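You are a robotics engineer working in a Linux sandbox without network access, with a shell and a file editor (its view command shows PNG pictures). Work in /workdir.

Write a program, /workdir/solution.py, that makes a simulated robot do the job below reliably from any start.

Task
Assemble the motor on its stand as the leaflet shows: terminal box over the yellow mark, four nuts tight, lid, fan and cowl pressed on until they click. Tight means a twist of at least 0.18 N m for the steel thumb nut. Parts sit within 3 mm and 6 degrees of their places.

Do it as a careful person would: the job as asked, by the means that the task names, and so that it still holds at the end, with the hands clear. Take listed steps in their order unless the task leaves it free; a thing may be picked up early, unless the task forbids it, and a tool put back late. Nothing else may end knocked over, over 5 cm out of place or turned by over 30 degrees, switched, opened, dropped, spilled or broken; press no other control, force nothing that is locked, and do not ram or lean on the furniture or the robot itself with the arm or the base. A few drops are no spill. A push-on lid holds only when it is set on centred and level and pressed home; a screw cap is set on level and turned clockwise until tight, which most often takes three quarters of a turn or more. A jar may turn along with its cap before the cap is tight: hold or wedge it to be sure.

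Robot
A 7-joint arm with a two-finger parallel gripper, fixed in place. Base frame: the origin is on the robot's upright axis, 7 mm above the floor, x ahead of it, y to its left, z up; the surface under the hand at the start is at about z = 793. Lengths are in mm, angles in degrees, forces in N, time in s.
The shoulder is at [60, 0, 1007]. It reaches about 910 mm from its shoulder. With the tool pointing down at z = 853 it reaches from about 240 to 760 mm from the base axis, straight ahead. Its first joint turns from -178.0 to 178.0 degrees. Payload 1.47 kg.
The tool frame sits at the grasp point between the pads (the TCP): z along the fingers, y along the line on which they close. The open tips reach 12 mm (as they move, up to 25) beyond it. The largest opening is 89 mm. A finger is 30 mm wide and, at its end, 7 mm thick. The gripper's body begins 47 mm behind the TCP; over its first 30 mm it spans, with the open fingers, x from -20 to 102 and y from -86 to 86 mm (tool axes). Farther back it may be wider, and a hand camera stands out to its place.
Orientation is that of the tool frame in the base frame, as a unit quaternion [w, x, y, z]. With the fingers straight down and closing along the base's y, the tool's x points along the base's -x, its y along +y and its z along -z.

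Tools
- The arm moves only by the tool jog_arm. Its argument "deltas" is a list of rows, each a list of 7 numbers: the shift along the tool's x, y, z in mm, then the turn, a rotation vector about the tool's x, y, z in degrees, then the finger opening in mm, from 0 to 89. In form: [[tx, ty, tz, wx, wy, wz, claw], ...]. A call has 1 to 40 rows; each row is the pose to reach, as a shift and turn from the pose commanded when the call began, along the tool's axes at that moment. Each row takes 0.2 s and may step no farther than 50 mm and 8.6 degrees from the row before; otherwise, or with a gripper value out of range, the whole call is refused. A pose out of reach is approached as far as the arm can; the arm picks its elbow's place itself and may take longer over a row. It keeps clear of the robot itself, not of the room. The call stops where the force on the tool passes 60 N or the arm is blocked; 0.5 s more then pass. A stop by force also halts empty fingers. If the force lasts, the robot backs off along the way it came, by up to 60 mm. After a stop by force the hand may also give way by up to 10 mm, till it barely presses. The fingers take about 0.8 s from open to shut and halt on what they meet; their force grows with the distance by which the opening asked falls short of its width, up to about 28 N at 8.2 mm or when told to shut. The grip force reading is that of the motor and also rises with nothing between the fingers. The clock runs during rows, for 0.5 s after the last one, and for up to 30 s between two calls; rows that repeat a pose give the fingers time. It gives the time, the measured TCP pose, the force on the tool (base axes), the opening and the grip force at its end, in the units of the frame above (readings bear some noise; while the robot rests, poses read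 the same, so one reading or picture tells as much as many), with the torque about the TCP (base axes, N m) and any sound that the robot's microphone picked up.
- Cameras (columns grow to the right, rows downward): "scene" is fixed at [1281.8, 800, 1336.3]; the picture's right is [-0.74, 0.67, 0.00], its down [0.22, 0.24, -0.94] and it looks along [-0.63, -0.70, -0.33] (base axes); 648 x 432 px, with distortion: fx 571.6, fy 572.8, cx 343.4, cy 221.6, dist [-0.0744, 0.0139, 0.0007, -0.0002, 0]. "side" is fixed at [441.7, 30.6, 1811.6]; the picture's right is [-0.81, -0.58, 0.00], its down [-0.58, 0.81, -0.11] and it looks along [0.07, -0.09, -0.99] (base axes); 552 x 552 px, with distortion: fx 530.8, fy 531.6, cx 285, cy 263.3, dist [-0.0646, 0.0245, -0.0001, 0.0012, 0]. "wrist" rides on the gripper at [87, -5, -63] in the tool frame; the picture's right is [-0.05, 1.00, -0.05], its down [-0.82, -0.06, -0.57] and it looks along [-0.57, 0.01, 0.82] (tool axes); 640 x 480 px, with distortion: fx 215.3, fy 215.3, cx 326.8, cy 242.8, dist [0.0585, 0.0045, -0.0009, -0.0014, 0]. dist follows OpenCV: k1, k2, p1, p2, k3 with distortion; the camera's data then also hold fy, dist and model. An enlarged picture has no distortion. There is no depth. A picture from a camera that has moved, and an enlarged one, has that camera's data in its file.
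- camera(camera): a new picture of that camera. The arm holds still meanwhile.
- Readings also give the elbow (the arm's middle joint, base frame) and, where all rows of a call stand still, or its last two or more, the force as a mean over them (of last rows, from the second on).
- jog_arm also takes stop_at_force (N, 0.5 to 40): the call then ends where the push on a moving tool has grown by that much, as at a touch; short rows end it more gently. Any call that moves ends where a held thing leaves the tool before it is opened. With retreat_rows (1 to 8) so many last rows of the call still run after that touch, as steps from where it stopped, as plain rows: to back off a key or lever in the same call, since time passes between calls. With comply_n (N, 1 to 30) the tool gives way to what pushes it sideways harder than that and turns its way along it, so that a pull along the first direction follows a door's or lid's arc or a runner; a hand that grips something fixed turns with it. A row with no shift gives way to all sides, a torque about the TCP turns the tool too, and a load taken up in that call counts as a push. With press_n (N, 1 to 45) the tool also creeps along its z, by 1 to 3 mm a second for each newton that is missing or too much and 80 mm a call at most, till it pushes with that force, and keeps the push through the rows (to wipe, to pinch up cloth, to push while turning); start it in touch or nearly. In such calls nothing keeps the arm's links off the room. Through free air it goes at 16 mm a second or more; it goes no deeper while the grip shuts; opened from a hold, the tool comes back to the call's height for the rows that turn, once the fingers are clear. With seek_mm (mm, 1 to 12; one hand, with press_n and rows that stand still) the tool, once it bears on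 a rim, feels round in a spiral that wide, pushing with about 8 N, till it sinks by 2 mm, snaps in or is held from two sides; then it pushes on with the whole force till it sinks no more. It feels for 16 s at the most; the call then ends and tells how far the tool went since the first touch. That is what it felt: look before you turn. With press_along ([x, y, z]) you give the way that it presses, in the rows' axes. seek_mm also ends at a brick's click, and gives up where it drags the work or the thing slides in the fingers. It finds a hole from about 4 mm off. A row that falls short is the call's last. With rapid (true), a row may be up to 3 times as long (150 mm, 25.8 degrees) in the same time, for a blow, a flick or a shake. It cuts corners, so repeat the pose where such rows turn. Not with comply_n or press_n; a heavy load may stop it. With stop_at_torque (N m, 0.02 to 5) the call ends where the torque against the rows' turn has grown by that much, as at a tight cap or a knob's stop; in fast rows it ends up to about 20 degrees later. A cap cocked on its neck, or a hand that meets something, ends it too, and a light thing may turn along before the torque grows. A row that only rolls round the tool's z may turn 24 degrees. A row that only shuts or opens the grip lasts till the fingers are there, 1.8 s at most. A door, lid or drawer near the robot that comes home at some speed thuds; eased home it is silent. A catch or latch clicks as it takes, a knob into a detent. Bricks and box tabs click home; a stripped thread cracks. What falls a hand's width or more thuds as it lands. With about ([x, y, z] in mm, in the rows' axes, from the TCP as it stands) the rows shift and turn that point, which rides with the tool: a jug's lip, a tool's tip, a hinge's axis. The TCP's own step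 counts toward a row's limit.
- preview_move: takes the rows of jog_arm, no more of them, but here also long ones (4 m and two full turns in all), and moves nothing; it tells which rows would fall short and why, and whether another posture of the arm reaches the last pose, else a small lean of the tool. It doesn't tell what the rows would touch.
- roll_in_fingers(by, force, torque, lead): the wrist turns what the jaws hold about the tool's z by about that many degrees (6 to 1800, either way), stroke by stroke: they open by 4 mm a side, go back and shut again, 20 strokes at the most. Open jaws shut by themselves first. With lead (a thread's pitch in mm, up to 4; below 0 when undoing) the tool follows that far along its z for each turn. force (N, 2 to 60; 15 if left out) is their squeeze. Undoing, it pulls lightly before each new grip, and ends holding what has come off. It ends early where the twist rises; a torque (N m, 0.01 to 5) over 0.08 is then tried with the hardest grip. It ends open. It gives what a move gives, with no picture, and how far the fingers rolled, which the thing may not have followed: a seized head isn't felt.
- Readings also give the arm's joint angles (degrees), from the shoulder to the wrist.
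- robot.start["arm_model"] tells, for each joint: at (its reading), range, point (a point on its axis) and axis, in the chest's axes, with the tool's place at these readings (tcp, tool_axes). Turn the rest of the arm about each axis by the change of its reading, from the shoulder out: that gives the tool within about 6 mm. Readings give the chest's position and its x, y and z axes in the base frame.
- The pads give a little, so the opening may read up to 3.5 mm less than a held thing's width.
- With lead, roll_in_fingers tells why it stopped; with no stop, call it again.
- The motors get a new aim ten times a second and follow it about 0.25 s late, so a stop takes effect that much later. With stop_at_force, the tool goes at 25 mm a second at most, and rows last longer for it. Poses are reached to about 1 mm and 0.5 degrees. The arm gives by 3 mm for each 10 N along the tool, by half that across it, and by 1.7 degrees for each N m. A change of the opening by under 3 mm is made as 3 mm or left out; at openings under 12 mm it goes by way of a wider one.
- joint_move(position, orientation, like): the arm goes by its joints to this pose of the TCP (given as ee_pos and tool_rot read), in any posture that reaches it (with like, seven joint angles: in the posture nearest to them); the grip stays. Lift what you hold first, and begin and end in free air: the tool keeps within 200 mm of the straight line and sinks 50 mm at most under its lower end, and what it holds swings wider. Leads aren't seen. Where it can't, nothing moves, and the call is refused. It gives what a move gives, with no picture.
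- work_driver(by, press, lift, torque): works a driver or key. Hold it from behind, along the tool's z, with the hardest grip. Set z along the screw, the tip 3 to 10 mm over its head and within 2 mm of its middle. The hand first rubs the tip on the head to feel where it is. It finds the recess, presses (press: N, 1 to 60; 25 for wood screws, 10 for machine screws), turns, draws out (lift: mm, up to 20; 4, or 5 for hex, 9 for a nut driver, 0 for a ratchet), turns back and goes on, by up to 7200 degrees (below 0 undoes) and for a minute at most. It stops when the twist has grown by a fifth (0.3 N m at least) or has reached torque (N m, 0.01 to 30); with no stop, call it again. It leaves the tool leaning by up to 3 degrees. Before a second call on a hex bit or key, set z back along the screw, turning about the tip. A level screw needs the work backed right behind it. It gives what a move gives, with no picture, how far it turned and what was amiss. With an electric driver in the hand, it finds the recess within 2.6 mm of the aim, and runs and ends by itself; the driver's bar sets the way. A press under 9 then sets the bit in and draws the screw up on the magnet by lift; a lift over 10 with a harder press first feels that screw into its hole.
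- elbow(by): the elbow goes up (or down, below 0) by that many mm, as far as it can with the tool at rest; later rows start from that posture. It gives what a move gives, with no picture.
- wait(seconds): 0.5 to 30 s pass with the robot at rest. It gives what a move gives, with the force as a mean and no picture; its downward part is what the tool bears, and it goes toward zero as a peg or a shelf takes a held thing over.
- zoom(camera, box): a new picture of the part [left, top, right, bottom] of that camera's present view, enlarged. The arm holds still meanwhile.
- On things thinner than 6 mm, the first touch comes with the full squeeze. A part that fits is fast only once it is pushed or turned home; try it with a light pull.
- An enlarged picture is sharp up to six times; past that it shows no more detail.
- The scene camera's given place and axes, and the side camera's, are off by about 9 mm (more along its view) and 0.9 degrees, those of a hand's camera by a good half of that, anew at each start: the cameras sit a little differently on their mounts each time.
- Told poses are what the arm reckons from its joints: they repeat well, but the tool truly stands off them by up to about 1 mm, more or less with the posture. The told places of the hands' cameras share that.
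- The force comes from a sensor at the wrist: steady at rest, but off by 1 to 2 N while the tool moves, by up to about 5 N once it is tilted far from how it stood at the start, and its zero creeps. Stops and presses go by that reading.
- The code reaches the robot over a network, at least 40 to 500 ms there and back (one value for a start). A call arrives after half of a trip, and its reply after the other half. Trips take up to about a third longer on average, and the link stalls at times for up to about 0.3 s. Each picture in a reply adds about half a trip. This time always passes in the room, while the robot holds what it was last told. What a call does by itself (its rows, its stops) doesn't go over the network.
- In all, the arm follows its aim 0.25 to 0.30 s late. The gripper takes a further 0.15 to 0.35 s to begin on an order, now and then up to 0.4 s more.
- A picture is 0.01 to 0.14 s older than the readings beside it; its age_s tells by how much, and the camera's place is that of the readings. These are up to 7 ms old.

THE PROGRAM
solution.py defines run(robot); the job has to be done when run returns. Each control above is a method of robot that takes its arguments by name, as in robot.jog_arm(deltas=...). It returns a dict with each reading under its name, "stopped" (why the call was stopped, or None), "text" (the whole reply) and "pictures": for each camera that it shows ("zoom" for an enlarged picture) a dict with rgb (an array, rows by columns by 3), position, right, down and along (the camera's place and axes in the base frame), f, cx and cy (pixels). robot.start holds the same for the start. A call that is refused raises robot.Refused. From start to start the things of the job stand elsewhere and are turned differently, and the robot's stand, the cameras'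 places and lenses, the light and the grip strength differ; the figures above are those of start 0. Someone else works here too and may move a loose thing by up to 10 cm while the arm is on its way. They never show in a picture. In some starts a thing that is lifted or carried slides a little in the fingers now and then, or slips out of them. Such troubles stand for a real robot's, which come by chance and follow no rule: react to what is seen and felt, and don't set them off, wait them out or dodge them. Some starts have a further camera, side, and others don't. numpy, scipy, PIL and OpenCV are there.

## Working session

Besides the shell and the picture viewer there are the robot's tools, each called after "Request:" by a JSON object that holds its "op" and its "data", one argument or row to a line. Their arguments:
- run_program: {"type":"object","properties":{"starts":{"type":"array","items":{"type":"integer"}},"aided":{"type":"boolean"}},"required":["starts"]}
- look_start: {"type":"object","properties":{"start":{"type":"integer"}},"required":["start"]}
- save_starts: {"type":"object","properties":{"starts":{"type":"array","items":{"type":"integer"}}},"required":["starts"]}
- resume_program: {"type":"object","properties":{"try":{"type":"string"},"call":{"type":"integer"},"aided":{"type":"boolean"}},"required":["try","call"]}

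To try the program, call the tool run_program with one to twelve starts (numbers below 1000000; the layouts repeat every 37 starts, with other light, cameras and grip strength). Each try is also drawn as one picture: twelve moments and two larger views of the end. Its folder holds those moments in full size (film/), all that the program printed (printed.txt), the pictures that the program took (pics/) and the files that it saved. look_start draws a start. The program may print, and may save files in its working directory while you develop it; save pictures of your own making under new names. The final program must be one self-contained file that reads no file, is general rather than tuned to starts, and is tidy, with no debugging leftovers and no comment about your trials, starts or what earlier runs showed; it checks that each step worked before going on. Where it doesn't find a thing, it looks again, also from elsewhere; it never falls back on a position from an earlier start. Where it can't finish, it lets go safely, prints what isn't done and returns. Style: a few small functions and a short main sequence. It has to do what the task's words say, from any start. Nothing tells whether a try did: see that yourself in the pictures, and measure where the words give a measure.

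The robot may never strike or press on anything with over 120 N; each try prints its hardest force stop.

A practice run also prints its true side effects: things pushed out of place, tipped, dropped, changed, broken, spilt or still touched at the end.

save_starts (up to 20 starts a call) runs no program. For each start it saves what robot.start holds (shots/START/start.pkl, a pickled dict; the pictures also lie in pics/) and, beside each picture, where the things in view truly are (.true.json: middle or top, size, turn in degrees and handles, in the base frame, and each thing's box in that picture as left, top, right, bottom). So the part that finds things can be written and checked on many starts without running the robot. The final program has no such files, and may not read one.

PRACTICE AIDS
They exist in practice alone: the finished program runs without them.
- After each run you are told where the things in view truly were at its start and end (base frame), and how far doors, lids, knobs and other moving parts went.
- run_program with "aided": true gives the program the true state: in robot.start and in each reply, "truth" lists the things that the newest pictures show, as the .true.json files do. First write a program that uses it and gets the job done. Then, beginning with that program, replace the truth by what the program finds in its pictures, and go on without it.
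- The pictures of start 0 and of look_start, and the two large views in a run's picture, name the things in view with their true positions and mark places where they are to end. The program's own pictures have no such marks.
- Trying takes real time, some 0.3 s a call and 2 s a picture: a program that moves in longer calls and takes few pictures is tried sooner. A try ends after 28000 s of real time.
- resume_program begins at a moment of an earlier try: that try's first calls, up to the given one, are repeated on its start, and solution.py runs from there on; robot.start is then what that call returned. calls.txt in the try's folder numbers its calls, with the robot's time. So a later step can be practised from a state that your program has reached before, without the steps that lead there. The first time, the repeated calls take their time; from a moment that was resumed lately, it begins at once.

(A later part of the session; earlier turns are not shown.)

```bash
cd /workdir && cat src/50_plan.py src/55_seats.py src/60_handler.py
```

```text
# ---------------------------------------------------------------- planning grasps

GAP = 4.0
STEEP, SLANTED = (0, 10, -10, 20, -20), (30, -30, 38, -38, 45, -45, 52, -52, 60, -60)
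ROUND, SQUARE = range(0, 360, 15), range(0, 360, 90)


@dataclass
class Grasp:
    """The tool's pose in the frame of a part, and the part's width between the fingers."""
    pose: np.ndarray
    width: float
    tilt: float
    cost: float


def grasps(width, level, floor, yaws, tilts=STEEP + SLANTED, offsets=(0,), depth=0.0, cost=0.0):
    """Grasps with the finger tips at that level of the part's axis, or depth beyond, and no corner below floor."""
    found = []
    for yaw, tilt, offset in product(yaws, tilts, offsets):
        corner = np.sign(tilt) * max(0, 15 - (level - floor) / (abs(np.sin(np.radians(tilt))) + 1e-6))
        pose = turn(z=yaw) @ shift(offset, 0, level) @ turn(y=tilt) @ DOWN @ shift(-corner, 0, depth - tip_reach(width))
        found.append(Grasp(pose, width, tilt, cost + abs(offset) / 20))
    return found


ACROSS = [sign * tilt for sign in (1, -1) for tilt in (30, 45, 55, 65, 75, 85)]
GRASPS = {
    BEARING: grasps(30, 3.2, 1.3, ROUND),
    STATOR: grasps(70.8, 50, 30, ROUND) + grasps(70.8, 62, 30, ROUND, SLANTED, cost=0.5),
    BOARD: grasps(28, 8, 2, (90, 270), offsets=(0, 4, -4)) + grasps(20, 8, 2, (0, 180)),
    LID: grasps(40.3, 11, 2, (90, 270), offsets=(0, 6, -6)) + grasps(32.3, 11, 2, (0, 180)),
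    ROTOR: grasps(9.6, 108, 0, ROUND, STEEP) + grasps(37, 66, 0, ROUND, ACROSS, depth=8)
    + grasps(9.6, 114, 0, ROUND, ACROSS, depth=7, cost=12),
    SHIELD: grasps(66, 8, 2, SQUARE),
    NUT: grasps(23.7, 8.5, 2, ROUND, SLANTED) + grasps(23.7, 8.5, 7.5, ROUND, STEEP),
    FAN: grasps(18, 13, 11.5, ROUND),
    COWL: grasps(70.8, 20, 3, ROUND),
}


def strain(tool):
    """How awkward a pose of the tool is for the arm; infinite where it is out of reach."""
    if not 140 < stretch_of(tool) <= FULL_STRETCH or tool[2, 2] > -0.1:
        return np.inf
    _, _, bend, roll = posture_of(tool)
    if abs(roll) > ROLL_LIMIT or not 12 < bend < 150:
        return np.inf
    lean = angle_between(tool[:3, 2], -UP)
    return (roll / 130) ** 2 + lean / 10 + (lean / 40) ** 2 + 12 * abs(tool[2, 1])


def clearance(tool, opening, points, level):
    """How far the hand and the wrist stay from the points and the table, with a margin that grows toward the wrist."""
    shape = hand(round(opening))
    local = carry(inverse(tool), points)
    local = local[np.all(np.abs(local - [30, 0, -120]) < [115, 120, 195], axis=1)]
    gaps = distance_to(shape.solids, local) + 0.05 * np.minimum(local[:, 2] + 25, 0)
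    table = carry(tool, shape.skin)[:, 2] - level + 0.05 * np.minimum(shape.skin[:, 2] + 25, 0)
    elbow, wrist, _, _ = posture_of(tool)
    joints = [norm(points[::7] - joint).min() - 70 for joint in (wrist, 0.7 * wrist + 0.3 * elbow)]
    return min(gaps.min(initial=25), 6 * (table.min() - 0.3), *joints)


def crowding(tool, opening, points, level):
    gap = clearance(tool, opening, points, level)
    return np.inf if gap < 0.4 else 0.5 * max(0, 4 - gap) ** 2 + 0.15 * max(0, 10 - gap)


def plan(bench, part, choices, places, ways=()):
    """The best of the grasps for taking the part to one of the places, with that place, or None.

    ways are further motions of the part about its place that the arm has to be able to make.
    """
    around = bench.skin(part)
    best, least, tried = None, np.inf, 0
    for cost, grasp in cheapest((strain(part.pose @ grasp.pose) + grasp.cost, grasp) for grasp in choices):
        if cost >= least or tried > 25:
            break
        opening = grasp.width and grasp.width + 2 * GAP
        cost += crowding(part.pose @ grasp.pose, opening, around, bench.level)
        if cost >= least or clearance(part.pose @ grasp.pose, opening, part.skin, 0) < 1:
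            continue
        tried += best is not None
        for more, place in cheapest((strain(place @ grasp.pose), place) for place in places):
            if cost + more >= least:
                break
            more += crowding(place @ grasp.pose, opening, around, bench.level)
            if cost + more < least and all(strain(tool) + crowding(tool, grasp.width, around, bench.level) < np.inf
                                           for tool in (about(place[:3, 3], way) @ place @ grasp.pose for way in ways)):
                best, least = (grasp, place), cost + more
    DBG.cost = least  #DBG
    return best


def cheapest(pairs):
    return sorted((pair for pair in pairs if pair[0] < np.inf), key=lambda pair: pair[0])


def turns_of(shape, pose):
    """All the poses in which a shape looks the same as in this one."""
    return [pose @ turn(z=yaw) for yaw in range(0, 360, shape.period if shape.period > 45 else 15)]
# ---------------------------------------------------------------- the job

@dataclass
class Seat:
    """Where a part belongs on its base.

    It is lined up at the height hover, and has entered below mouth. Below slack it is home or will drop home.
    It is lowered until it meets that force.
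    """
    shape: Shape
    base: Shape
    at: tuple
    hover: float
    force: float = 8.0
    slack: float = 2.2
    mouth: float = 0.0


NUT_SEATS = [Seat(NUT, STAND, (*at, 140), 22, 4) for at in STUDS]
BODY = [Seat(BEARING, STAND, (0, 0, 51), 28, slack=4.2), Seat(STATOR, STAND, (0, 0, 48), 28),
        Seat(BOARD, STATOR, (0, -53, 46), 40), Seat(LID, STATOR, (0, -53, 46.5), 40),
        Seat(ROTOR, STAND, (0, 0, 22), 115, mouth=34), Seat(BEARING, ROTOR, (0, 0, 94.5), 64, mouth=42.3),
        Seat(SHIELD, STAND, (0, 0, 121.3), 50, 5)]
COVERS = [Seat(FAN, ROTOR, (0, 0, 122.5), 50, mouth=12), Seat(COWL, SHIELD, (0, 0, 13.3), 45, 5)]
IN_HOLDER = Seat(ROTOR, HOLDER, (0, 0, 5.5), 55)
# ---------------------------------------------------------------- looking round

TABLE = 797.0  # roughly; the stand tells the true level


class Scout:
    """Gets the hand about without touching anything, and keeps the knowledge of the bench up to date."""

    def __init__(self, robot):
        self.robot, self.arm = robot, Arm(robot)
        self.eye = Eye(robot, self.arm)
        self.bench, self.load, self.surveys = None, None, 0

    def carried(self, tool):
        """The load, which is kept in the tool's frame, for that pose of the tool."""
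        return [replace(self.load, pose=tool @ self.load.pose)] if self.load else []

    def is_clear(self, tool, points):
        opening = max(self.arm.claw, self.arm.opening)
        gaps = [other.distance_to(load.skin[::3]).min() for load in self.carried(tool) for other in self.bench.others()
                if norm(other.middle - load.middle) < other.shape.radius + load.shape.radius + 15]
        gaps += [load.skin[:, 2].min() - self.bench.level for load in self.carried(tool)]
        return min(gaps, default=99) > 14 and clearance(tool, opening, points, self.bench.level + 15) > 10

    def go(self, goal):
        """Goes to a pose, no higher than it takes to pass over everything."""
        if abs(self.arm.joints[2]) > 25 and not self.load and goal[2, 3] > self.bench.level + 190:
            self.arm.rise(max(1, self.bench.level + 300 - self.arm.aim[2, 3]))
            with suppress(self.robot.Refused):
                self.arm.settle(self.arm.aim)
        points, heights, route = self.bench.skin()[::2], [], self.arm.route(goal)
        for tool in route:
            lifts = np.arange(0, 400, 15.0)
            heights.append(next((lift for lift in lifts if self.is_clear(within_reach(shift(z=lift) @ tool), points)), 400))
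        heights = np.max([heights[:1] + heights[:-1], heights, heights[1:] + heights[-1:]], axis=0)
        heights[0] = max(heights[0], self.arm.aim[2, 3] - route[0][2, 3])
        heights[-1] = max(heights[-1], goal[2, 3] - route[-1][2, 3])
        heights = np.minimum(np.maximum.accumulate(heights), np.maximum.accumulate(heights[::-1])[::-1])
        corners = [self.arm.aim, *(shift(z=height) @ tool for height, tool in zip(heights, route)), goal]
        self.arm.follow([within_reach(pose) for leg in zip(corners, corners[1:]) for pose in steps_between(*leg, 42, 7)])

    def see(self, thing, *left_out, centre=None, radius=None):
        """The thing as a close picture from here shows it."""
        view = self.eye.view(thing.middle if centre is None else centre, radius or thing.shape.radius + 10)
        return fit(thing, [view], self.bench.others(*left_out) + self.carried(self.arm.pose))

    def look(self, point, height, radius, aside=0):
        """Goes to where the camera has a free sight of a point, and takes a picture."""
        def drawback(post):
            blind = hidden_from(carry(post, self.eye.mount[:3, 3]), point[None], screens)[0]
            return 2 * (strain(post) == np.inf or not self.is_clear(post, points)) + blind

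        self.arm.claw, points = WIDE_OPEN, self.bench.skin()
        screens = [thing for thing in self.bench.others() if norm(thing.middle - point) > 10]
        posts = [self.eye.post(point, height + more, lean, aside + side)
                 for more, side, lean in product((0, 70), (0, -20, 20), (15, 30, 0))]
        self.go(next(chain((post for post in posts if not drawback(post)), sorted(posts[:1] + posts[9:], key=drawback))))
        return self.eye.view(point, radius)

    def spot_stand(self):
        """Looks for the stand from high up, first where the scene camera is aimed."""
        scene = self.robot.start["pictures"]["scene"]
        gaze = scene["position"] + np.array(scene["along"]) * (900 - scene["position"][2]) / scene["along"][2]
        self.arm.claw = WIDE_OPEN
        self.arm.rise(max(1, TABLE + 375 - self.arm.pose[2, 3]))
        for aside in (0, 25, -25, 50, -50, 80, -80):
            centre = SHOULDER * [1, 1, 0] + carry(turn(z=bearing_of(gaze) + aside), [550, 0, TABLE])
            self.arm.settle(self.eye.post(centre, 470, 20))
            view = self.eye.view(centre, 260)
            for hunch in candidates(STAND, np.eye(4), view, TABLE, 1):
                stand = fit(replace(hunch, play=(5, 5, 12, 0, 0, 4)), [view])
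                if stand.score > SURE:
                    return stand, view
        raise Trouble("the stand is not to be seen")

    def get_bearings(self):
        """Finds the stand, sets the camera right by looking at it from all sides, and surveys the bench."""
        stand, view = self.spot_stand()
        self.bench, views = Bench(stand), [view]
        for attitude, offset in (([0, -30, 0], (-10, 0, -260)), ([0, 0, 0], (-60, 110, -200)), ([0, 0, 90], (0, 0, -195)),
                                 ([0, 0, 0], (-60, -110, -200)), ([0, 0, -90], (0, 0, -195))):
            self.go(within_reach(tool_at(stand.pose[:3, 3], attitude) @ shift(*offset)))
            views.append(self.eye.view(stand.middle + 8 * UP, 85))
        stand, self.eye.correction = calibrate(stand, views)
        if stand.score < SURE:
            raise Trouble("the stand could not be measured")
        self.bench = Bench(stand)
        self.survey(views[:1])

    def survey(self, views=()):
        """Looks over all of the bench, each time from other places."""
        stand = self.bench.motor[0].pose[:3, 3]
        frame = shift(*stand) @ turn(z=bearing_of(stand) + (0, 20, -20)[self.surveys % 3])
        aside, spread = (0, 18, -18)[self.surveys % 3], 1 + 0.2 * (self.surveys % 2)
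        self.surveys += 1
        self.arm.rise(max(1, self.bench.level + 340 - self.arm.aim[2, 3]))
        spots = ((0, 0), (-220, 0), (-220, -250), (0, -250), (200, -250), (200, 0), (200, 250), (0, 250), (-220, 250))
        self.bench.update([*views] + [self.look(carry(frame, [x, y * spread, 0]), 420, 160, aside) for x, y in spots])

    def locate(self, shape, near):
        """A loose thing of that shape, freshly seen: one at the point near, or else the one with the most room."""
        def merit(thing):
            room = min(other.distance_to(thing.middle) for other in self.bench.others(thing))
            return min(room, 40) + 100 * thing.score + 200 * (norm(thing.middle - near) < 30)

        surveys = self.surveys
        for _ in range(10):
            known = [thing for thing in self.bench.loose if thing.shape is shape]
            if known and (found := self.revisit(max(known, key=merit))):
                return found
            if not known and self.surveys < surveys + 3:
                self.survey()
        raise Trouble(f"no {shape.name} is to be seen")

    def revisit(self, thing):
        """Looks at a thing and what is round it. Gives the thing if it is still there."""
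        self.bench.update([self.look(thing.middle, 300, 140)])
        found = [other for other in self.bench.loose if other.shape is thing.shape and norm(other.middle - thing.middle) < 20]
        self.bench.loose = [other for other in self.bench.loose if other not in found[:1]]
        if not found or found[0] is thing:
            return None
        thing, screens = found[0], self.bench.others()
        if thing.shape is ROTOR or thing.play != ON_TABLE:
            views = [self.look(thing.middle, 240, thing.shape.radius + 12, aside) for aside in (-20, 20)]
            thing = fit(thing, views, screens)
            if thing.shape is ROTOR:
                thing = fit(right_way_round(thing, views, screens), views, screens)
        self.bench.loose += [thing] * (thing.score > SEEN)
        return thing if thing.score > SEEN else None


# ---------------------------------------------------------------- handling parts

SLIDING = (3, 0.3, 3, 0.3, 4, 3)


class Handler(Scout):
    """Picks parts up and puts them down."""

    width, as_gripped = 0.0, None

    def reach_for(self, part, grasp):
        """Brings the open fingers over a part, with a last look at it. Gives the tool's pose for the grasp."""
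        self.arm.claw, back = grasp.width and grasp.width + 2 * GAP, shift(z=-48)
        self.go(within_reach(part.pose @ grasp.pose @ back))
        seen = self.see(replace(part, play=ON_TABLE), part)
        if seen.score < SEEN or norm(seen.middle - part.middle) > 6:
            raise Trouble(f"the {part.shape.name} has been moved")
        part.pose = seen.pose
        self.arm.move(within_reach(part.pose @ grasp.pose @ back))
        return part.pose @ grasp.pose

    def take(self, part, grasp):
        if self.arm.feel(self.reach_for(part, grasp), 7):
            raise Trouble(f"something is in the way of the {part.shape.name}")
        self.arm.grip(0)
        if abs(self.arm.opening - grasp.width) > 3.5:
            raise Trouble(f"the fingers missed the {part.shape.name}")
        view, screens = self.eye.view(part.middle, part.shape.radius + 6), self.bench.others(part)
        gripped = fit(replace(part, play=(1.5, 1.5, 0, 0, 0, 3)), [view], screens)
        to_tool = inverse(self.arm.pose)
        self.as_gripped = to_tool @ fit(replace(gripped, play=SLIDING), [view], screens, self.arm.pose[:3, :3]).pose
        self.load, self.width = replace(gripped, pose=to_tool @ gripped.pose), self.arm.opening
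        DBG.log('took', part.shape.name, 'opening', self.width, 'off', six_of(self.load.pose @ grasp.pose))  #DBG
        self.bench.loose.remove(part)

    def pick_up(self, part, grasp):
        self.take(part, grasp)
        self.arm.rise(22, 8)

    def holds(self):
        return self.load is not None and self.arm.opening > self.width - 5

    def check_load(self):
        """Looks whether the load has slid in the fingers, and takes account of that."""
        name, tool = self.load.shape.name, self.arm.pose
        expected = Thing(self.load.shape, tool @ self.as_gripped, SLIDING)
        view = self.eye.view(expected.middle, expected.shape.radius + 6)
        seen = fit(expected, [view], self.bench.others(), tool[:3, :3])
        before, after = (view.project(carry(thing.pose, thing.shape.bold[:, :3])) for thing in (expected, seen))
        slide = np.abs(after - before).mean() / view.scale_at(expected.middle)
        DBG.log('slid %.2f' % slide, six_of(inverse(expected.pose) @ seen.pose), 'opening', self.arm.opening)  #DBG
        if not self.holds() or seen.score < SEEN or slide > 2:
            raise Trouble(f"the {name} has slipped")
        if slide > 0.6:
            self.load.pose = inverse(tool) @ seen.pose @ inverse(self.as_gripped) @ self.load.pose
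            self.as_gripped = inverse(tool) @ seen.pose

    def tool_for(self, place, height=0.0):
        return shift(z=height) @ place @ inverse(self.load.pose)

    def release(self, place, play):
        """Lets the load go, expecting it to end in that place, and draws the fingers back."""
        part, self.load = Thing(self.load.shape, place, play, 1.0), None
        self.bench.loose.append(part)
        self.draw_back()
        return part

    def draw_back(self):
        if self.arm.claw < self.arm.opening - 2:
            self.arm.grip(self.arm.opening + 2 * GAP)
        self.arm.move(within_reach(self.arm.aim @ shift(z=-55)), 15)

    def set_down(self, place):
        self.go(within_reach(self.tool_for(place, 25)))
        self.check_load()
        self.arm.move(within_reach(self.tool_for(place, 15)))
        self.arm.feel(self.tool_for(place, -3), 3)
        return self.release(place, ON_TABLE)

    def move_aside(self, part):
        """Moves a part to where it can be gripped better, or else a neighbour that hems it in."""
        for thing in sorted(self.bench.loose, key=lambda other: other.distance_to(part.skin).min() - 99 * (other is part)):
            if thing.shape in GRASPS and thing.distance_to(part.skin).min() < 70:
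                choice = plan(self.bench, thing, GRASPS[thing.shape], self.bench.free_places(thing))
                DBG.plan('aside', thing, choice)  #DBG
                if choice:
                    self.pick_up(thing, choice[0])
                    return self.set_down(choice[1])
        raise Trouble(f"the {part.shape.name} cannot be gripped")

    def recover(self):
        """After a mishap: puts down what is still in the fingers, and gets clear."""
        if self.holds() and not self.arm.feel(within_reach(shift(z=30) @ self.arm.aim), 20):
            places = self.bench.free_places(self.carried(self.arm.pose)[0])
            points = self.bench.skin()
            choices = cheapest((strain(self.tool_for(place))
                                + crowding(self.tool_for(place), self.width + 2 * GAP, points, self.bench.level - 2), place)
                               for place in places)
            if choices:
                self.go(within_reach(self.tool_for(choices[0][1], 40)))
                self.arm.feel(self.tool_for(choices[0][1], -3), 3)
        if self.load:
            self.release(self.carried(self.arm.pose)[0].pose, ANYHOW)
        else:
            self.draw_back()
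```

```bash
cd /workdir && cat src/70_job.py dev/dbg.py dev/exp2.py tools/ed.py tools/lg.sh tools/tr.py tools/mont.py; ls runs | tail -20; ls runs/030_start26
```

```text
TIGHT, PITCH = 0.27, 1.0
SEATED, STROKES = (1.5, 1.5, 1.5, 2, 2, 2), (turn(z=60), turn(z=-60))
POKES = [shift(*carry(turn(z=angle), [radius, 0, 0])) for radius, count in ((0, 2), (1.2, 5), (2.4, 9))
         for angle in np.arange(count) * 720 / count]
THUMBS = {LID: grasps(0, 28, 28, (90, 270), STEEP, (1, -1)), FAN: grasps(0, 26, 26, ROUND, STEEP),
          COWL: grasps(0, 42, 42, ROUND, STEEP)}


class Fitter(Handler):
    """Builds the motor."""

    def pose_of(self, seat):
        base = self.bench.all_of(seat.base)[0].pose
        return shift(*carry(base, seat.at)) @ turn(z=heading(base[:3, 0]))

    def sits(self, part, seat):
        miss = inverse(self.pose_of(seat)) @ part.pose
        yaw = wrap(heading(miss[:3, 0]), part.shape.period or 1e-3)
        DBG.log('sits?', part.shape.name, miss[:3, 3], 'tilt %.1f yaw %.1f score %.2f' % (angle_between(miss[:3, 2], UP), yaw, part.score))  #DBG
        return part.score > SEEN and norm(miss[:3, 3]) < 3.2 and angle_between(miss[:3, 2], UP) < 4.5 and abs(yaw) < 3.5

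    def plan_for(self, part, seat):
        choices = [grasp for grasp in GRASPS[part.shape] if grasp.tilt in STEEP or seat is IN_HOLDER]
        ways = [shift(z=seat.hover), *STROKES * (part.shape is NUT)]
        choice = plan(self.bench, part, choices, turns_of(part.shape, self.pose_of(seat)), ways)
        DBG.plan('seat on ' + seat.base.name, part, choice)  #DBG
        return choice

    def fetch(self, part, seat):
        """Picks a part up so that it can go on its seat, by way of another place if need be. Gives its pose there."""
        for _ in range(5):
            choice = self.plan_for(part, seat)
            if choice:
                self.pick_up(part, choice[0])
                return choice[1]
            if part.shape is ROTOR and seat is not IN_HOLDER:
                self.stand_rotor_up(part)
            else:
                self.move_aside(part)
            part = self.locate(part.shape, self.bench.loose[-1].middle)
        raise Trouble(f"the {part.shape.name} cannot be gripped as it has to be")

    def line_up(self, seat, place):
        """Brings the load over its seat, going by pictures of both. Gives the pose it is to end in."""
        base, spin = self.bench.all_of(seat.base)[0], inverse(self.pose_of(seat)) @ place
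        self.go(within_reach(self.tool_for(place, seat.hover)))
        self.check_load()
        seen = self.see(replace(base, play=FIRM if base.shape is not STATOR else (1, 1, 0, 0, 0, 2)), base)
        DBG.log('base moved', six_of(inverse(base.pose) @ seen.pose))  #DBG
        if seen.score > SEEN:
            base.pose = seen.pose
        place = self.pose_of(seat) @ spin
        self.arm.move(within_reach(self.tool_for(place, seat.hover)))
        return place

    def insert(self, seat, place):
        """Lowers the load onto its seat, trying round about where it catches on a rim."""
        def gap():
            return (self.arm.pose @ self.load.pose)[2, 3] - place[2, 3]

        for offset in 2 * POKES:
            if offset is POKES[0]:
                place = self.line_up(seat, place)
            else:
                self.arm.follow([shift(z=2.5) @ self.arm.aim, self.tool_for(offset @ place, gap() + 2.5)])
            self.arm.feel(self.tool_for(offset @ place, -2.5), seat.force)
            DBG.log('gap %.1f' % gap(), self.arm.force, (self.arm.pose @ self.load.pose - place)[:2, 3])  #DBG
            if seat.slack < gap() < seat.mouth:
                self.arm.press(-UP, 42, lambda: gap() < 0)
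            if gap() < seat.slack:
                return place
        raise Trouble(f"the {seat.shape.name} does not go onto its seat")

    def put_on(self, part, seat):
        """Puts a loose part on its seat unless it is there already, and makes sure of it."""
        if not self.sits(part, seat):
            part = self.release(self.insert(seat, self.fetch(part, seat)), SEATED)
            seen = self.see(part, part)
            if not self.sits(seen, seat):
                part = seen = self.revisit(part)
            if not seen or not self.sits(seen, seat):
                raise Trouble(f"the {seat.shape.name} is not on its seat")
        return part

    def stand_rotor_up(self, rotor):
        if self.bench.missing(HOLDER):
            self.move_aside(rotor)
            self.survey()
            raise Trouble("the rotor holder was not to be seen")
        self.put_on(rotor, IN_HOLDER)

    def clear_stand(self):
        """A rotor that leans on something might topple or be in the way, so it goes into its holder early."""
        for rotor in self.bench.all_of(ROTOR):
            if abs(rotor.pose[2, 2]) > 0.15:
                self.stand_rotor_up(self.locate(ROTOR, rotor.middle))

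    def install(self, seat):
        clicks = self.arm.clicks
        part = self.put_on(self.locate(seat.shape, carry(self.pose_of(seat), seat.shape.middle)), seat)
        if seat.shape in THUMBS:
            self.press_home(part, clicks)
        self.bench.loose.remove(part)
        self.bench.motor.append(part)

    def press_home(self, part, clicks):
        """Presses on a part with the shut fingers until it clicks, slanting inward so that the motor does not tip."""
        choice = plan(self.bench, part, THUMBS[part.shape], [part.pose])
        if not choice:
            raise Trouble(f"the {part.shape.name} is out of reach")
        self.arm.feel(shift(z=-8) @ self.reach_for(part, choice[0]), 4)
        overhang = (self.bench.motor[0].middle - part.middle) * [1, 1, 0]
        self.arm.press(overhang / 230 - UP, 50, lambda: self.arm.clicks > clicks)
        self.draw_back()
        if self.arm.clicks == clicks:
            raise Trouble(f"the {part.shape.name} does not click")

    def room_to_turn(self, stud, way):
        angles = way * np.arange(8, 329, 8)
        return next((angle - 8 * way for angle in angles if strain(about(stud, turn(z=angle)) @ self.arm.aim) == np.inf),
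                    angles[-1])

    def screw(self, stud, angle):
        """Turns the gripped nut clockwise, stroke by stroke. Tells whether it became snug before that angle."""
        arm = self.arm
        while angle > 0:
            if self.room_to_turn(stud, -1) > -min(angle + 30, 100):
                arm.grip(arm.opening + 2 * GAP)
                arm.send(arm.helix(stud, self.room_to_turn(stud, 1)))
                arm.grip(0)
            if abs(arm.opening - 23.7) > 3:
                raise Trouble("the nut is not between the fingers")
            stroke = min(angle, max(8, -self.room_to_turn(stud, -1) - 16))
            if not arm.send(arm.helix(stud, -stroke, PITCH), stop_at_torque=0.08):
                return True
            angle -= stroke
        return False

    def run_nut_on(self, seat):
        """Starts a nut on its stud and runs it down to just above the shield."""
        stud = self.pose_of(seat)[:3, 3]
        place = self.insert(seat, self.fetch(self.locate(NUT, stud), seat))
        stud = self.carried(self.arm.aim)[0].middle
        self.arm.move(shift(z=-3.5) @ self.arm.aim)
        self.arm.send(self.arm.helix(stud, self.room_to_turn(stud, 1)))
        self.screw(stud, 290)
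        threaded = shift(z=self.arm.pose[2, 3] - self.arm.aim[2, 3]) @ self.arm.aim
        self.arm.move(threaded)
        if not self.arm.feel(shift(z=6) @ threaded, 3):
            raise Trouble("the nut did not catch the thread")
        self.arm.move(threaded)
        nut, self.load = Thing(NUT, shift(z=-5) @ place), None
        self.bench.motor.append(nut)
        snug = self.screw(stud, 1500)
        DBG.log('run down', snug, self.arm.pose[2, 3] - threaded[2, 3], self.arm.force, self.arm.torque)  #DBG
        self.draw_back()

    def tighten(self, nut):
        """Turns a nut until it takes the twist that counts as tight. Gives the angle that it took."""
        choice = plan(self.bench, nut, [grasp for grasp in GRASPS[NUT] if grasp.tilt in STEEP], [nut.pose], STROKES)
        if not choice or self.arm.feel(self.reach_for(nut, choice[0]), 7):
            raise Trouble("a nut cannot be gripped")
        arm, stud, zero, twists = self.arm, nut.middle, self.arm.torque[2], []
        arm.grip(0)
        while len(twists) < 45:
            if len(twists) % 9 == 3 and max(twists[-3:]) < 0.05:
                self.screw(stud, 720)
            arm.send(arm.helix(stud, -2.5, PITCH))
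            twists.append(arm.torque[2] - zero)
            if twists[-1] > TIGHT or len(twists) > 5 and min(twists[-5:]) > 0.2:
                DBG.log('twists', np.array(twists), arm.force)  #DBG
                self.draw_back()
                return len(twists)
        DBG.log('twists', np.array(twists), arm.force)  #DBG
        raise Trouble("a nut does not get tight")

    def tighten_nuts(self):
        """Goes round the nuts crosswise until none of them gives any more."""
        for _ in range(4):
            if max(self.tighten(nut) for nut in self.bench.all_of(NUT)) <= 3:
                return

    def persist(self, step, *arguments):
        for tries_left in range(5, -1, -1):
            try:
                DBG.step(step.__name__, arguments)  #DBG
                return step(*arguments)
            except (Trouble, self.robot.Refused) as trouble:
                DBG.trouble(trouble, self)  #DBG
                self.recover()
                if not tries_left:
                    raise


def run(robot):
    robot = Spy(robot)  #DBG
    fitter = Fitter(robot)
    steps = [("finding the parts", fitter.get_bearings), ("clearing the stand", fitter.clear_stand)]
    steps += [(seat.shape.name, fitter.install, seat) for seat in BODY]
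    steps += [(seat.shape.name, fitter.run_nut_on, seat) for seat in NUT_SEATS]
    steps += [("tightening the nuts", fitter.tighten_nuts)]
    steps += [(seat.shape.name, fitter.install, seat) for seat in COVERS]
    steps = DBG.select(fitter, steps)  #DBG
    for done, (_, *step) in enumerate(steps):
        try:
            fitter.persist(*step)
            DBG.save(fitter)  #DBG
        except (Trouble, robot.Refused) as trouble:
            print(f"Stopped because {trouble}. Not done:", ", ".join(name for name, *_ in steps[done:]))
            break
    fitter.arm.rise(80)
    DBG.end(fitter)  #DBG
import os, pickle, time, sys
np.set_printoptions(precision=2, suppress=True, linewidth=200)
class _Dbg:
    n=0; k=0; clock=0; troubles=0; calls=0; on=True; t0=time.time(); truth=None; quiet=0; out='.'
    def log(s,*a):
        with open(s.out+'/log.txt','a') as f: print('[%d]'%s.calls,*a,file=f)
    def fit(s,t,views,screens):
        if not s.on or s.quiet or sys._getframe(2).f_code.co_name in('<genexpr>','update'): return
        s.n+=1; os.makedirs(s.out+'/fit',exist_ok=True); pose=t.pose
        s.log('fit%03d'%s.n,t.shape.name,pose[:3,3],'yaw %.1f tilt %.1f score %.2f'%(heading(pose[:3,0]),angle_between(pose[:3,2],UP),t.score),sys._getframe(2).f_code.co_name)
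        for k,v in enumerate(views[-2:]):
            im=v.picture['rgb'][...,::-1].copy(); 
            for _,e in sights_of(t,t.shape.edges,[v],screens):
              for u in trace(v,inverse(v.pose)@pose,e)[0]: cv2.circle(im,(int(u.real*16),int(u.imag*16)),22,(0,255,0),-1,cv2.LINE_AA,4)
            cv2.imwrite(s.out+'/fit/%03d_%d_c%d.jpg'%(s.n,k,s.calls),im)
    def plan(s,what,part,choice):
        if not choice: return s.log('PLAN',what,part.shape.name,'none')
        g,p=choice; f=lambda T:'r%d att %s bend %d'%(norm((T[:3,3]-SHOULDER)[:2]),attitude_of(T).round(),posture_of(T)[2])
        s.log('PLAN',what,part.shape.name,'w',g.width,'tilt',g.tilt,'cost %.1f'%s.cost,f(part.pose@g.pose),'->',f(p@g.pose))
    def step(s,n,a): s.log('STEP',s.k,n,[x.shape.name for x in a],'sim %d real %d'%(s.clock,time.time()-s.t0))
    def trouble(s,t,f):
        import traceback
        m='TROUBLE step %d call %d: %s <%s>'%(s.k,s.calls,str(t)[:200],' '.join(x.name for x in traceback.extract_tb(t.__traceback__)[1:])); s.log(m,f.arm.text[-200:] if f.arm.stopped else ''); print(m[:150]); s.troubles+=1
        if s.troubles>=MAXT: s.end(f); raise SystemExit
    def select(s,f,steps):
        if RESUME:
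            d=pickle.load(open(RESUME,'rb')); SH={x.name:x for x in [*KIT,STAND]}; T=lambda L:[Thing(SH[n],*r) for n,*r in L]
            f.bench=Bench(T(d['motor'])[0]); f.bench.motor,f.bench.loose,f.bench.used,f.eye.correction,f.arm.claw,s.k=T(d['motor']),T(d['loose']),d['used'],d['c'],d['claw'],d['k']; f.surveys=1
        return steps[s.k:LAST]
    def save(s,f):
        s.k+=1; T=lambda L:[(t.shape.name,t.pose,t.play,t.score) for t in L]
        pickle.dump(dict(motor=T(f.bench.motor),loose=T(f.bench.loose),used=f.bench.used,c=f.eye.correction,claw=f.arm.claw,k=s.k),open('st%02d_c%d.pkl'%(s.k,s.calls),'wb'))
    def end(s,f): print('steps',s.k,'sim %d real %d'%(s.clock,time.time()-s.t0)); s.log('END')
DBG=_Dbg()
_STD=('stopped','text','clock','ee_pos','tool_rot','contact_force','ft_torque','opening','grasp_force','joint angles','elbow',"joints allow a turn about the tool's z of",'chest position','chest axes','truth','pictures','arm_model','mean force')
class Spy:
    def __init__(s,r): s._r=r; s.start=r.start; s.Refused=r.Refused; s._f=open('trace.txt','w'); DBG.truth=r.start.get('truth')
    def __getattr__(s,n):
        f=getattr(s._r,n)
        def g(**kw):
            r=f(**kw); DBG.calls+=1
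            if r.get('truth'): DBG.truth=r['truth']
            k={a:b for a,b in kw.items() if a!='deltas'}
            if 'deltas' in kw: k['n']=len(kw['deltas']); k['d']=np.round(kw['deltas'][-1],1).tolist()
            ex={a:str(b)[:150] for a,b in r.items() if a not in _STD}
            if 'ee_pos' in r:
                DBG.clock=r['clock']
                print(DBG.calls,n,k,'->',r['clock'],r['ee_pos'],'F',r.get('mean force',r['contact_force']),r['ft_torque'],'o',r['opening'],r['grasp_force'],[round(j) for j in r['joint angles']],ex,file=s._f,flush=True)
                ex={a:b for a,b in ex.items() if 'changed by as much' not in b}
                if ex: DBG.log('   !',n,ex)
            else: print(DBG.calls,n,k,r['text'][:150] if n!='zoom' else '',file=s._f,flush=True)
            return r
        return g
def run(robot):
    robot=Spy(robot); f=Fitter(robot); DBG.select(f,[]); a=f.arm; seat=BODY[3]
    part=f.put_on(f.locate(LID,np.zeros(3)),seat)
    print([t for t in DBG.truth if t['name'] in('terminal box lid','stator','terminal board')])
    choice = plan(f.bench, part, THUMBS[LID], [part.pose])
    inward=unit((f.bench.motor[0].middle-part.middle)*[1,1,0]); R=turn(z=-bearing_of(part.middle))[:3,:3]; print('inward',R@inward)
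    T0=f.reach_for(part, choice[0])
    for off,inc in ((0,.25),(5,.2),(10,0),(-4,.3)):
        T=shift(*off*inward)@T0; a.move(shift(z=10)@T); a.grip(0); zero=a.force
        a.feel(shift(z=-8) @ T, 4); start=a.pose; print('off',off,carry(inverse(part.pose),start[:3,3]))
        for F in (10,20,30,40,47,53,53):
            want=F*(inc*inward-UP); miss=want+a.force-zero
            rot=np.eye(4); rot[:3,:3]=start[:3,:3]@a.pose[:3,:3].T
            a.send(a.rows_for([shift(*R.T@np.array([[.3,0,.2],[0,.6,0],[.2,0,.75]])@R@miss)@about(a.aim[:3,3],rot)@a.aim]*4))
            print(F,'got',-R@(a.force-zero),'pos',R@(a.pose-start)[:3,3],a.heard)
            if a.heard: break
        a.move(start,5)
        if a.clicks: break
    a.rise(50)
def sub(f,a,b,n=1):
    f='/workdir/'+f; s=open(f).read(); assert a in s,(f,a); open(f,'w').write(s.replace(a,b) if n==0 else s.replace(a,b,n))
def cut(f,a,b,new):
    f='/workdir/'+f; s=open(f).read(); i=s.index(a); j=s.index(b,i+1) if b else len(s); open(f,'w').write(s[:i]+new+s[j:])
#!/bin/bash
# lg.sh run from to [pattern to drop]
awk -v a=$2 -v b=$3 '{n=substr($1,2)+0; if(n>=a&&n<=b)print}' /workdir/runs/$1/log.txt | grep -v "${4:-bench}" | sed 's/  */ /g; s/\[ /[/g' | cut -c1-${W:-170}
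import sys,re
a,b=int(sys.argv[2]),int(sys.argv[3])
for l in open('/workdir/runs/%s/trace.txt'%sys.argv[1]):
    m=re.match(r'(\d+) ',l)
    if m and a<=int(m[1])<=b and ' zoom ' not in l:
        l=re.sub(r"'press_along': \[[^\]]*\], ",'',l); l=re.sub(r'the force on the tool changed.*','F-stop',l); l=l.replace('jog_arm ','').replace("'",'').replace('-0.0,','0,').replace('0.0,','0,').replace(', ',' ').replace('stop_at_','')
        print(l.rstrip()[:230])
import sys, cv2, numpy as np
def mont(ims, cols, w=None):
    if w: ims=[cv2.resize(i,(w,int(i.shape[0]*w/i.shape[1])),interpolation=cv2.INTER_AREA if w<i.shape[1] else cv2.INTER_CUBIC) for i in ims]
    H=max(i.shape[0] for i in ims); W=max(i.shape[1] for i in ims)
    rows=(len(ims)+cols-1)//cols
    out=np.zeros((rows*H,cols*W,3),np.uint8)
    for k,i in enumerate(ims):
        r,c=divmod(k,cols); out[r*H:r*H+i.shape[0],c*W:c*W+i.shape[1]]=i
    return out
if __name__=='__main__':
    out,cols,w=sys.argv[1],int(sys.argv[2]),int(sys.argv[3])
    ims=[]
    for f in sys.argv[4:]:
        i=cv2.imread(f); cv2.putText(i,f.replace('runs/','').replace('pics/','')[-30:],(3,14),0,0.5,(0,255,255),1); ims.append(i)
    cv2.imwrite(out,mont(ims,cols,w or None))
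017_start26
018_start0
018_start25
018_start26
019_start0
019_start25
019_start26
020_start26
021_start25
022_start26
023_start26
024_start26
025_start26
026_start26
027_start0
028_start0
029_start0
029_start25
029_start26
030_start26
calls.txt
film
film.png
fit
log.txt
pics
printed.txt
solution.py
st10_c43.pkl
st11_c85.pkl
st12_c127.pkl
st13_c171.pkl
trace.txt
```

```bash
cd /workdir && W=250 tools/lg.sh 030_start26 0 400 'bench\|fit0' | head -70; python3 tools/tr.py 030_start26 12 44; tail -3 runs/030_start26/calls.txt; head -3 runs/030_start26/calls.txt
```

```text
[1] STEP 9 run_nut_on ['thumb nut'] sim 0 real 340
[3] PLAN seat on stand thumb nut w 23.7 tilt 0 cost 0.2 r371 att [-0. -0. 6.] bend 36 -> r527 att [-0. 0. -2.] bend 65
[9] took thumb nut opening 24.0 off [-0.35 0.12 -0.08 0.11 0.04 -0.09]
[12] slid 0.36 [-0.64 -0.33 -0.23 -0.22 0.15 -0.02] opening 24.0
[13] base moved [-0. -0. 0. -0. 0. 0.16]
[15] gap -0.1 [-0.9 0.4 0.6] [0.03 -0.33]
[16] MISS [-0.23 0.3 -3.5 0.26 -0. -0.19]
[41] run down False -4.600000000000023 [-3.3 -0.5 0.3] [-0.06 -0.02 0.03]
[43] STEP 10 run_nut_on ['thumb nut'] sim 540 real 465
[45] PLAN seat on stand thumb nut w 23.7 tilt 0 cost 0.2 r648 att [-0. -0. 1.] bend 59 -> r565 att [-0. -0. 3.] bend 68
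[51] took thumb nut opening 24.0 off [0.17 -0.4 0.75 -0.24 -0.08 -0.14]
[54] slid 0.43 [-0.19 0.27 -0.23 0.03 0. -0.01] opening 24.0
[55] base moved [0.06 -0.14 0. -0. 0. 0.01]
[57] gap -0.0 [-0.6 0.3 0.1] [-0.13 -0.09]
[58] MISS [-0.13 -0.05 -3.5 0.17 -0.06 0.01]
[83] run down False -3.8999999999999773 [-1.5 -0.2 0.2] [0.03 0.03 0.01]
[85] STEP 11 run_nut_on ['thumb nut'] sim 638 real 595
[87] PLAN seat on stand thumb nut w 23.7 tilt 0 cost 0.0 r590 att [-0. -0. 7.] bend 51 -> r592 att [-0. 0. -20.] bend 70
[93] took thumb nut opening 24.0 off [0.06 -0.39 0.18 -0.08 -0.24 -0.01]
[96] slid 0.25 [0.22 0.1 0.08 0.32 0.02 0.01] opening 24.0
[97] base moved [0.15 0.26 0. -0. 0. 0.11]
[99] gap -0.2 [-0.6 0. 0.2] [-0.14 0.15]
[100] MISS [0.05 -0.16 -3.5 0.09 -0.05 -0.22]
[125] run down False -3.5 [-3.1 0.9 0.1] [0.04 -0.05 0.05]
[127] STEP 12 run_nut_on ['thumb nut'] sim 735 real 756
[129] PLAN seat on stand thumb nut w 23.7 tilt 0 cost 0.0 r415 att [-0. -0. 5.] bend 37 -> r496 att [-0. 0. -24.] bend 64
[135] took thumb nut opening 23.2 off [0.15 -0.07 0.8 -0.09 -0.08 0.05]
[138] slid 0.19 [0.02 -0.26 -0.3 -0.76 0. 0. ] opening 23.2
[139] base moved [-0.56 0.61 -0. -0. 0. 0.02]
[141] gap 2.4 [-0.9 -0.7 -0.3] [-0.18 0.31]
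[143] gap 0.3 [-2.5 -1. -0.7] [-0.69 -0.4 ]
[144] MISS [0.27 -0.18 -5.4 0.06 -0.14 -0.09]
[169] run down False -3.300000000000068 [-1.9 2. 0.3] [0.04 -0.03 0.07]
[171] STEP 13 tighten_nuts [] sim 834 real 957
[185] ! jog_arm {'stopped in row 12': 'the torque grew by the amount asked; the commanded pose is now the measured one'}
[198] twists [0.03 0.02 0.01 0.13 0.13 0.13 0.13 0.14 0.17 0.15 0.17 0.21 0.21 0.21 0.25 0.23] [-0.1 0.6 -0.3]
[210] ! jog_arm {'stopped in row 8': 'the torque grew by the amount asked; the commanded pose is now the measured one'}
[252] twists [0.04 0.05 0.04 0.07 0.09 0.06 0.08 0.07 0.13 0.12 0.07 0.08 0.09 0.13 0.09 0.08 0.08 0.07 0.08 0.08 0.1 0.08 0.08 0.09 0.14 0.09 0.09 0.11 0.1 0.1 0.1 0.09 0.1 0.09 0.09 0.09 0.11 0.12 0.12
 0.11 0.12 0.11 0.12 0.13 0.13] [2.5 1.4 -0.2]
[252] TROUBLE step 13 call 252: a nut does not get tight <tighten_nuts <genexpr> tighten> 
[252] END
14 {n: 2 d: [0.1 0 0 0 0 -0.2 0.0]} -> 467.2 [331.4 452.6 989.6] F [-0.9 -0.3 -0.4] [0.06 -0.1 0.01] o 24.0 23.8 [62 10 -3 100 1 69 1] {}
15 {force: 4 n: 13 d: [0 0 24.5 0 0 0 0.0]} -> 470.5 [330.9 452.6 967.7] F [-0.9 0.4 0.6] [-0.08 -0.08 0.02] o 24.0 24.1 [66 11 -8 103 2 66 0] {stopped in row 13: "F-stop
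16 {n: 2 d: [0 0 3.5 0 0 0 0.0]} -> 471.5 [330.9 452.6 967.7] F [-1.7 -1.6 5.1] [-0.09 -0.02 0.01] o 24.0 23.7 [66 11 -8 103 2 66 0] {}
17 {n: 7 d: [0 0 0 0 0 -160 0.0]} -> 473.5 [331.9 453.3 965.4] F [-0.1 0 2.1] [0.16 0.02 -0.26] o 23.6 23.1 [50 11 9 103 -2 66 -157] {}
18 {torque: 0.08 n: 13 d: [0 0 0.8 0 0 290 0.0]} -> 478.4 [330.5 453.7 964.7] F [-2.0 2.0 3.1] [-0.02 -0.05 0.03] o 23.6 24.4 [75 12 -17 104 4 65 129] {}
19 {n: 2 d: [0 0 -1.3 0 0 0 0.0]} -> 479.4 [330.5 453.7 964.7] F [-1.9 2.6 1.8] [-0.02 -0.04 0.02] o 23.6 24.0 [75 12 -17 104 4 65 129] {}
20 {force: 3 n: 3 d: [0 0 -6.0 0 0 0 0.0]} -> 480.5 [330.4 453.7 964.7] F [0.1 3.6 0.9] [0.05 -0.01 0.03] o 23.6 23.9 [74 12 -17 104 4 65 129] {stopped in row 3: "F-stop
21 {n: 2 d: [0 0 0 0 0 0 0.0]} -> 481.6 [330.5 453.7 964.7] F [-1.27 2.74 1.57] [0.06 -0.07 0.01] o 23.6 23.7 [74 12 -17 104 4 65 129] {}
22 {n: 3 d: [0 0 0 0 0 0 31.6]} -> 483.2 [331.8 452.9 964.6] F [-0.79 0.53 0.48] [0.02 -0.05 0.0] o 31.6 0.0 [74 12 -17 103 4 66 129] {}
23 {n: 13 d: [0 0 0 0 0 -296.0 31.6]} -> 486.4 [331.0 452.9 965.3] F [-0.7 0.2 0.2] [0 -0.08 0.01] o 31.6 0.1 [50 11 10 104 -2 65 -163] {}
24 {n: 3 d: [0 0 0 0 0 0 0.0]} -> 488.3 [331.1 452.7 965.1] F [-0.52 -0.25 0.05] [0.01 -0.04 0.01] o 24.0 23.9 [50 11 10 104 -2 65 -163] {}
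25 {torque: 0.08 n: 14 d: [0 0 0.9 0 0 312.0 0.0]} -> 492.9 [331.1 452.9 964.2] F [-1.9 -1.0 0.4] [0.06 -0.07 0.02] o 24.0 23.6 [74 12 -16 104 4 65 145] {}
26 {n: 3 d: [0 0 0 0 0 0 32.0]} -> 494.5 [331.0 452.9 964.2] F [-0.62 -0.08 0.3] [-0.01 -0.01 0.0] o 32.0 0.1 [74 12 -16 104 4 65 145] {}
27 {n: 14 d: [0 0 0 0 0 -312.0 32.0]} -> 498.0 [331.2 452.7 963.7] F [-0.5 -0.1 0.5] [0.03 -0.03 0.01] o 32.0 0.1 [48 12 12 104 -3 65 -163] {}
28 {n: 3 d: [0 0 0 0 0 0 0.0]} -> 499.8 [331.3 452.9 964.0] F [-0.44 0.08 0.15] [0.01 -0.03 0.0] o 23.2 23.9 [48 11 12 104 -3 65 -163] {}
29 {torque: 0.08 n: 14 d: [0 0 0.9 0 0 312.0 0.0]} -> 504.3 [330.7 453.1 962.8] F [-1.6 1.1 -0.1] [-0.05 0.09 0.02] o 23.2 24.0 [74 12 -16 104 4 65 145] {}
30 {n: 3 d: [0 0 0 0 0 0 31.2]} -> 505.9 [331.1 452.9 962.9] F [-1.14 0.28 -0.14] [-0.02 -0.07 0.0] o 31.6 0.0 [73 12 -16 104 4 65 145] {}
31 {n: 14 d: [0 0 0 0 0 -312.0 31.2]} -> 509.3 [331.9 452.7 962.8] F [-0.5 -0.1 0.5] [0.03 -0.04 0.0] o 31.6 0.0 [52 12 8 103 -2 65 -164] {}
32 {n: 3 d: [0 0 0 0 0 0 0.0]} -> 511.0 [330.8 452.5 963.0] F [-0.27 0.17 0.58] [0.07 0.04 0.01] o 24.0 24.4 [52 11 8 104 -2 65 -163] {}
33 {torque: 0.08 n: 14 d: [0 0 0.9 0 0 312.0 0.0]} -> 516.0 [330.7 452.5 962.1] F [-3.1 -2.1 0.5] [0.08 0.01 0.03] o 24.0 23.7 [72 12 -15 104 3 65 146] {}
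34 {n: 3 d: [0 0 0 0 0 0 32.0]} -> 517.6 [331.7 452.5 962.1] F [-0.89 -0.6 0.2] [0.03 0.02 0.01] o 32.0 0.1 [72 12 -15 104 3 65 145] {}
35 {n: 14 d: [0 0 0 0 0 -312.0 32.0]} -> 521.1 [331.5 453.0 962.2] F [-0.2 -0.3 0.2] [0.07 0 0.01] o 32.0 0.1 [51 12 9 104 -2 65 -163] {}
36 {n: 3 d: [0 0 0 0 0 0 0.0]} -> 522.9 [331.4 453.0 962.2] F [-0.53 0.23 0.21] [0.07 0 0.01] o 23.6 24.0 [51 12 9 104 -2 65 -163] {}
37 {torque: 0.08 n: 14 d: [0 0 0.9 0 0 312.0 0.0]} -> 526.8 [330.7 453.4 961.3] F [-0.6 3.2 0.2] [-0.04 0.02 0.03] o 23.6 23.6 [72 12 -14 104 3 65 146] {}
38 {n: 3 d: [0 0 0 0 0 0 31.6]} -> 528.4 [330.7 452.2 961.2] F [-0.21 0.58 0.09] [0.02 0.05 0.01] o 31.6 0.0 [72 12 -14 104 3 65 145] {}
39 {n: 14 d: [0 0 0 0 0 -312.0 31.6]} -> 531.8 [330.8 452.9 960.9] F [-0.9 0.2 0.1] [0 -0.08 0.01] o 31.6 0.0 [51 11 9 104 -2 65 -164] {}
40 {n: 3 d: [0 0 0 0 0 0 0.0]} -> 533.7 [331.3 452.9 960.9] F [-0.74 0.4 -0.1] [0.07 -0.08 0.01] o 23.6 23.6 [51 11 9 104 -2 65 -163] {}
41 {torque: 0.08 n: 11 d: [0 0 0.7 0 0 252.0 0.0]} -> 537.3 [330.1 452.9 960.1] F [-3.3 -0.5 0.3] [-0.06 -0.02 0.03] o 23.6 23.8 [68 12 -10 104 2 65 86] {}
42 {n: 3 d: [0 0 0 0 0 0 31.6]} -> 538.7 [331.5 452.9 960.7] F [-0.93 -0.08 0.18] [-0.04 -0.03 0.0] o 31.6 0.0 [68 12 -10 104 2 65 86] {}
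43 {n: 5 d: [0 0 -55.0 0 0 0 31.6]} -> 540.3 [331.6 452.7 1015.3] F [-0.7 0 0.2] [0.02 -0.07 0.01] o 32.0 0.0 [68 10 -10 97 2 73 86] {}
44 {n: 33 d: [-306.4 6.1 -6.6 15.7 9.2 -118.1 89.0]} -> 548.4 [59.3 592.9 1022.1] F [-0.3 -0.17 0.22] [0.05 0.03 0.0] o 88.8 0.0 [83 11 8 99 -2 55 1] {}
466 935.8 s jog_arm
467 936.6 s jog_arm
468 937.5 s jog_arm
1 0.3 s camera
2 2.0 s jog_arm
3 4.4 s joint_move
```

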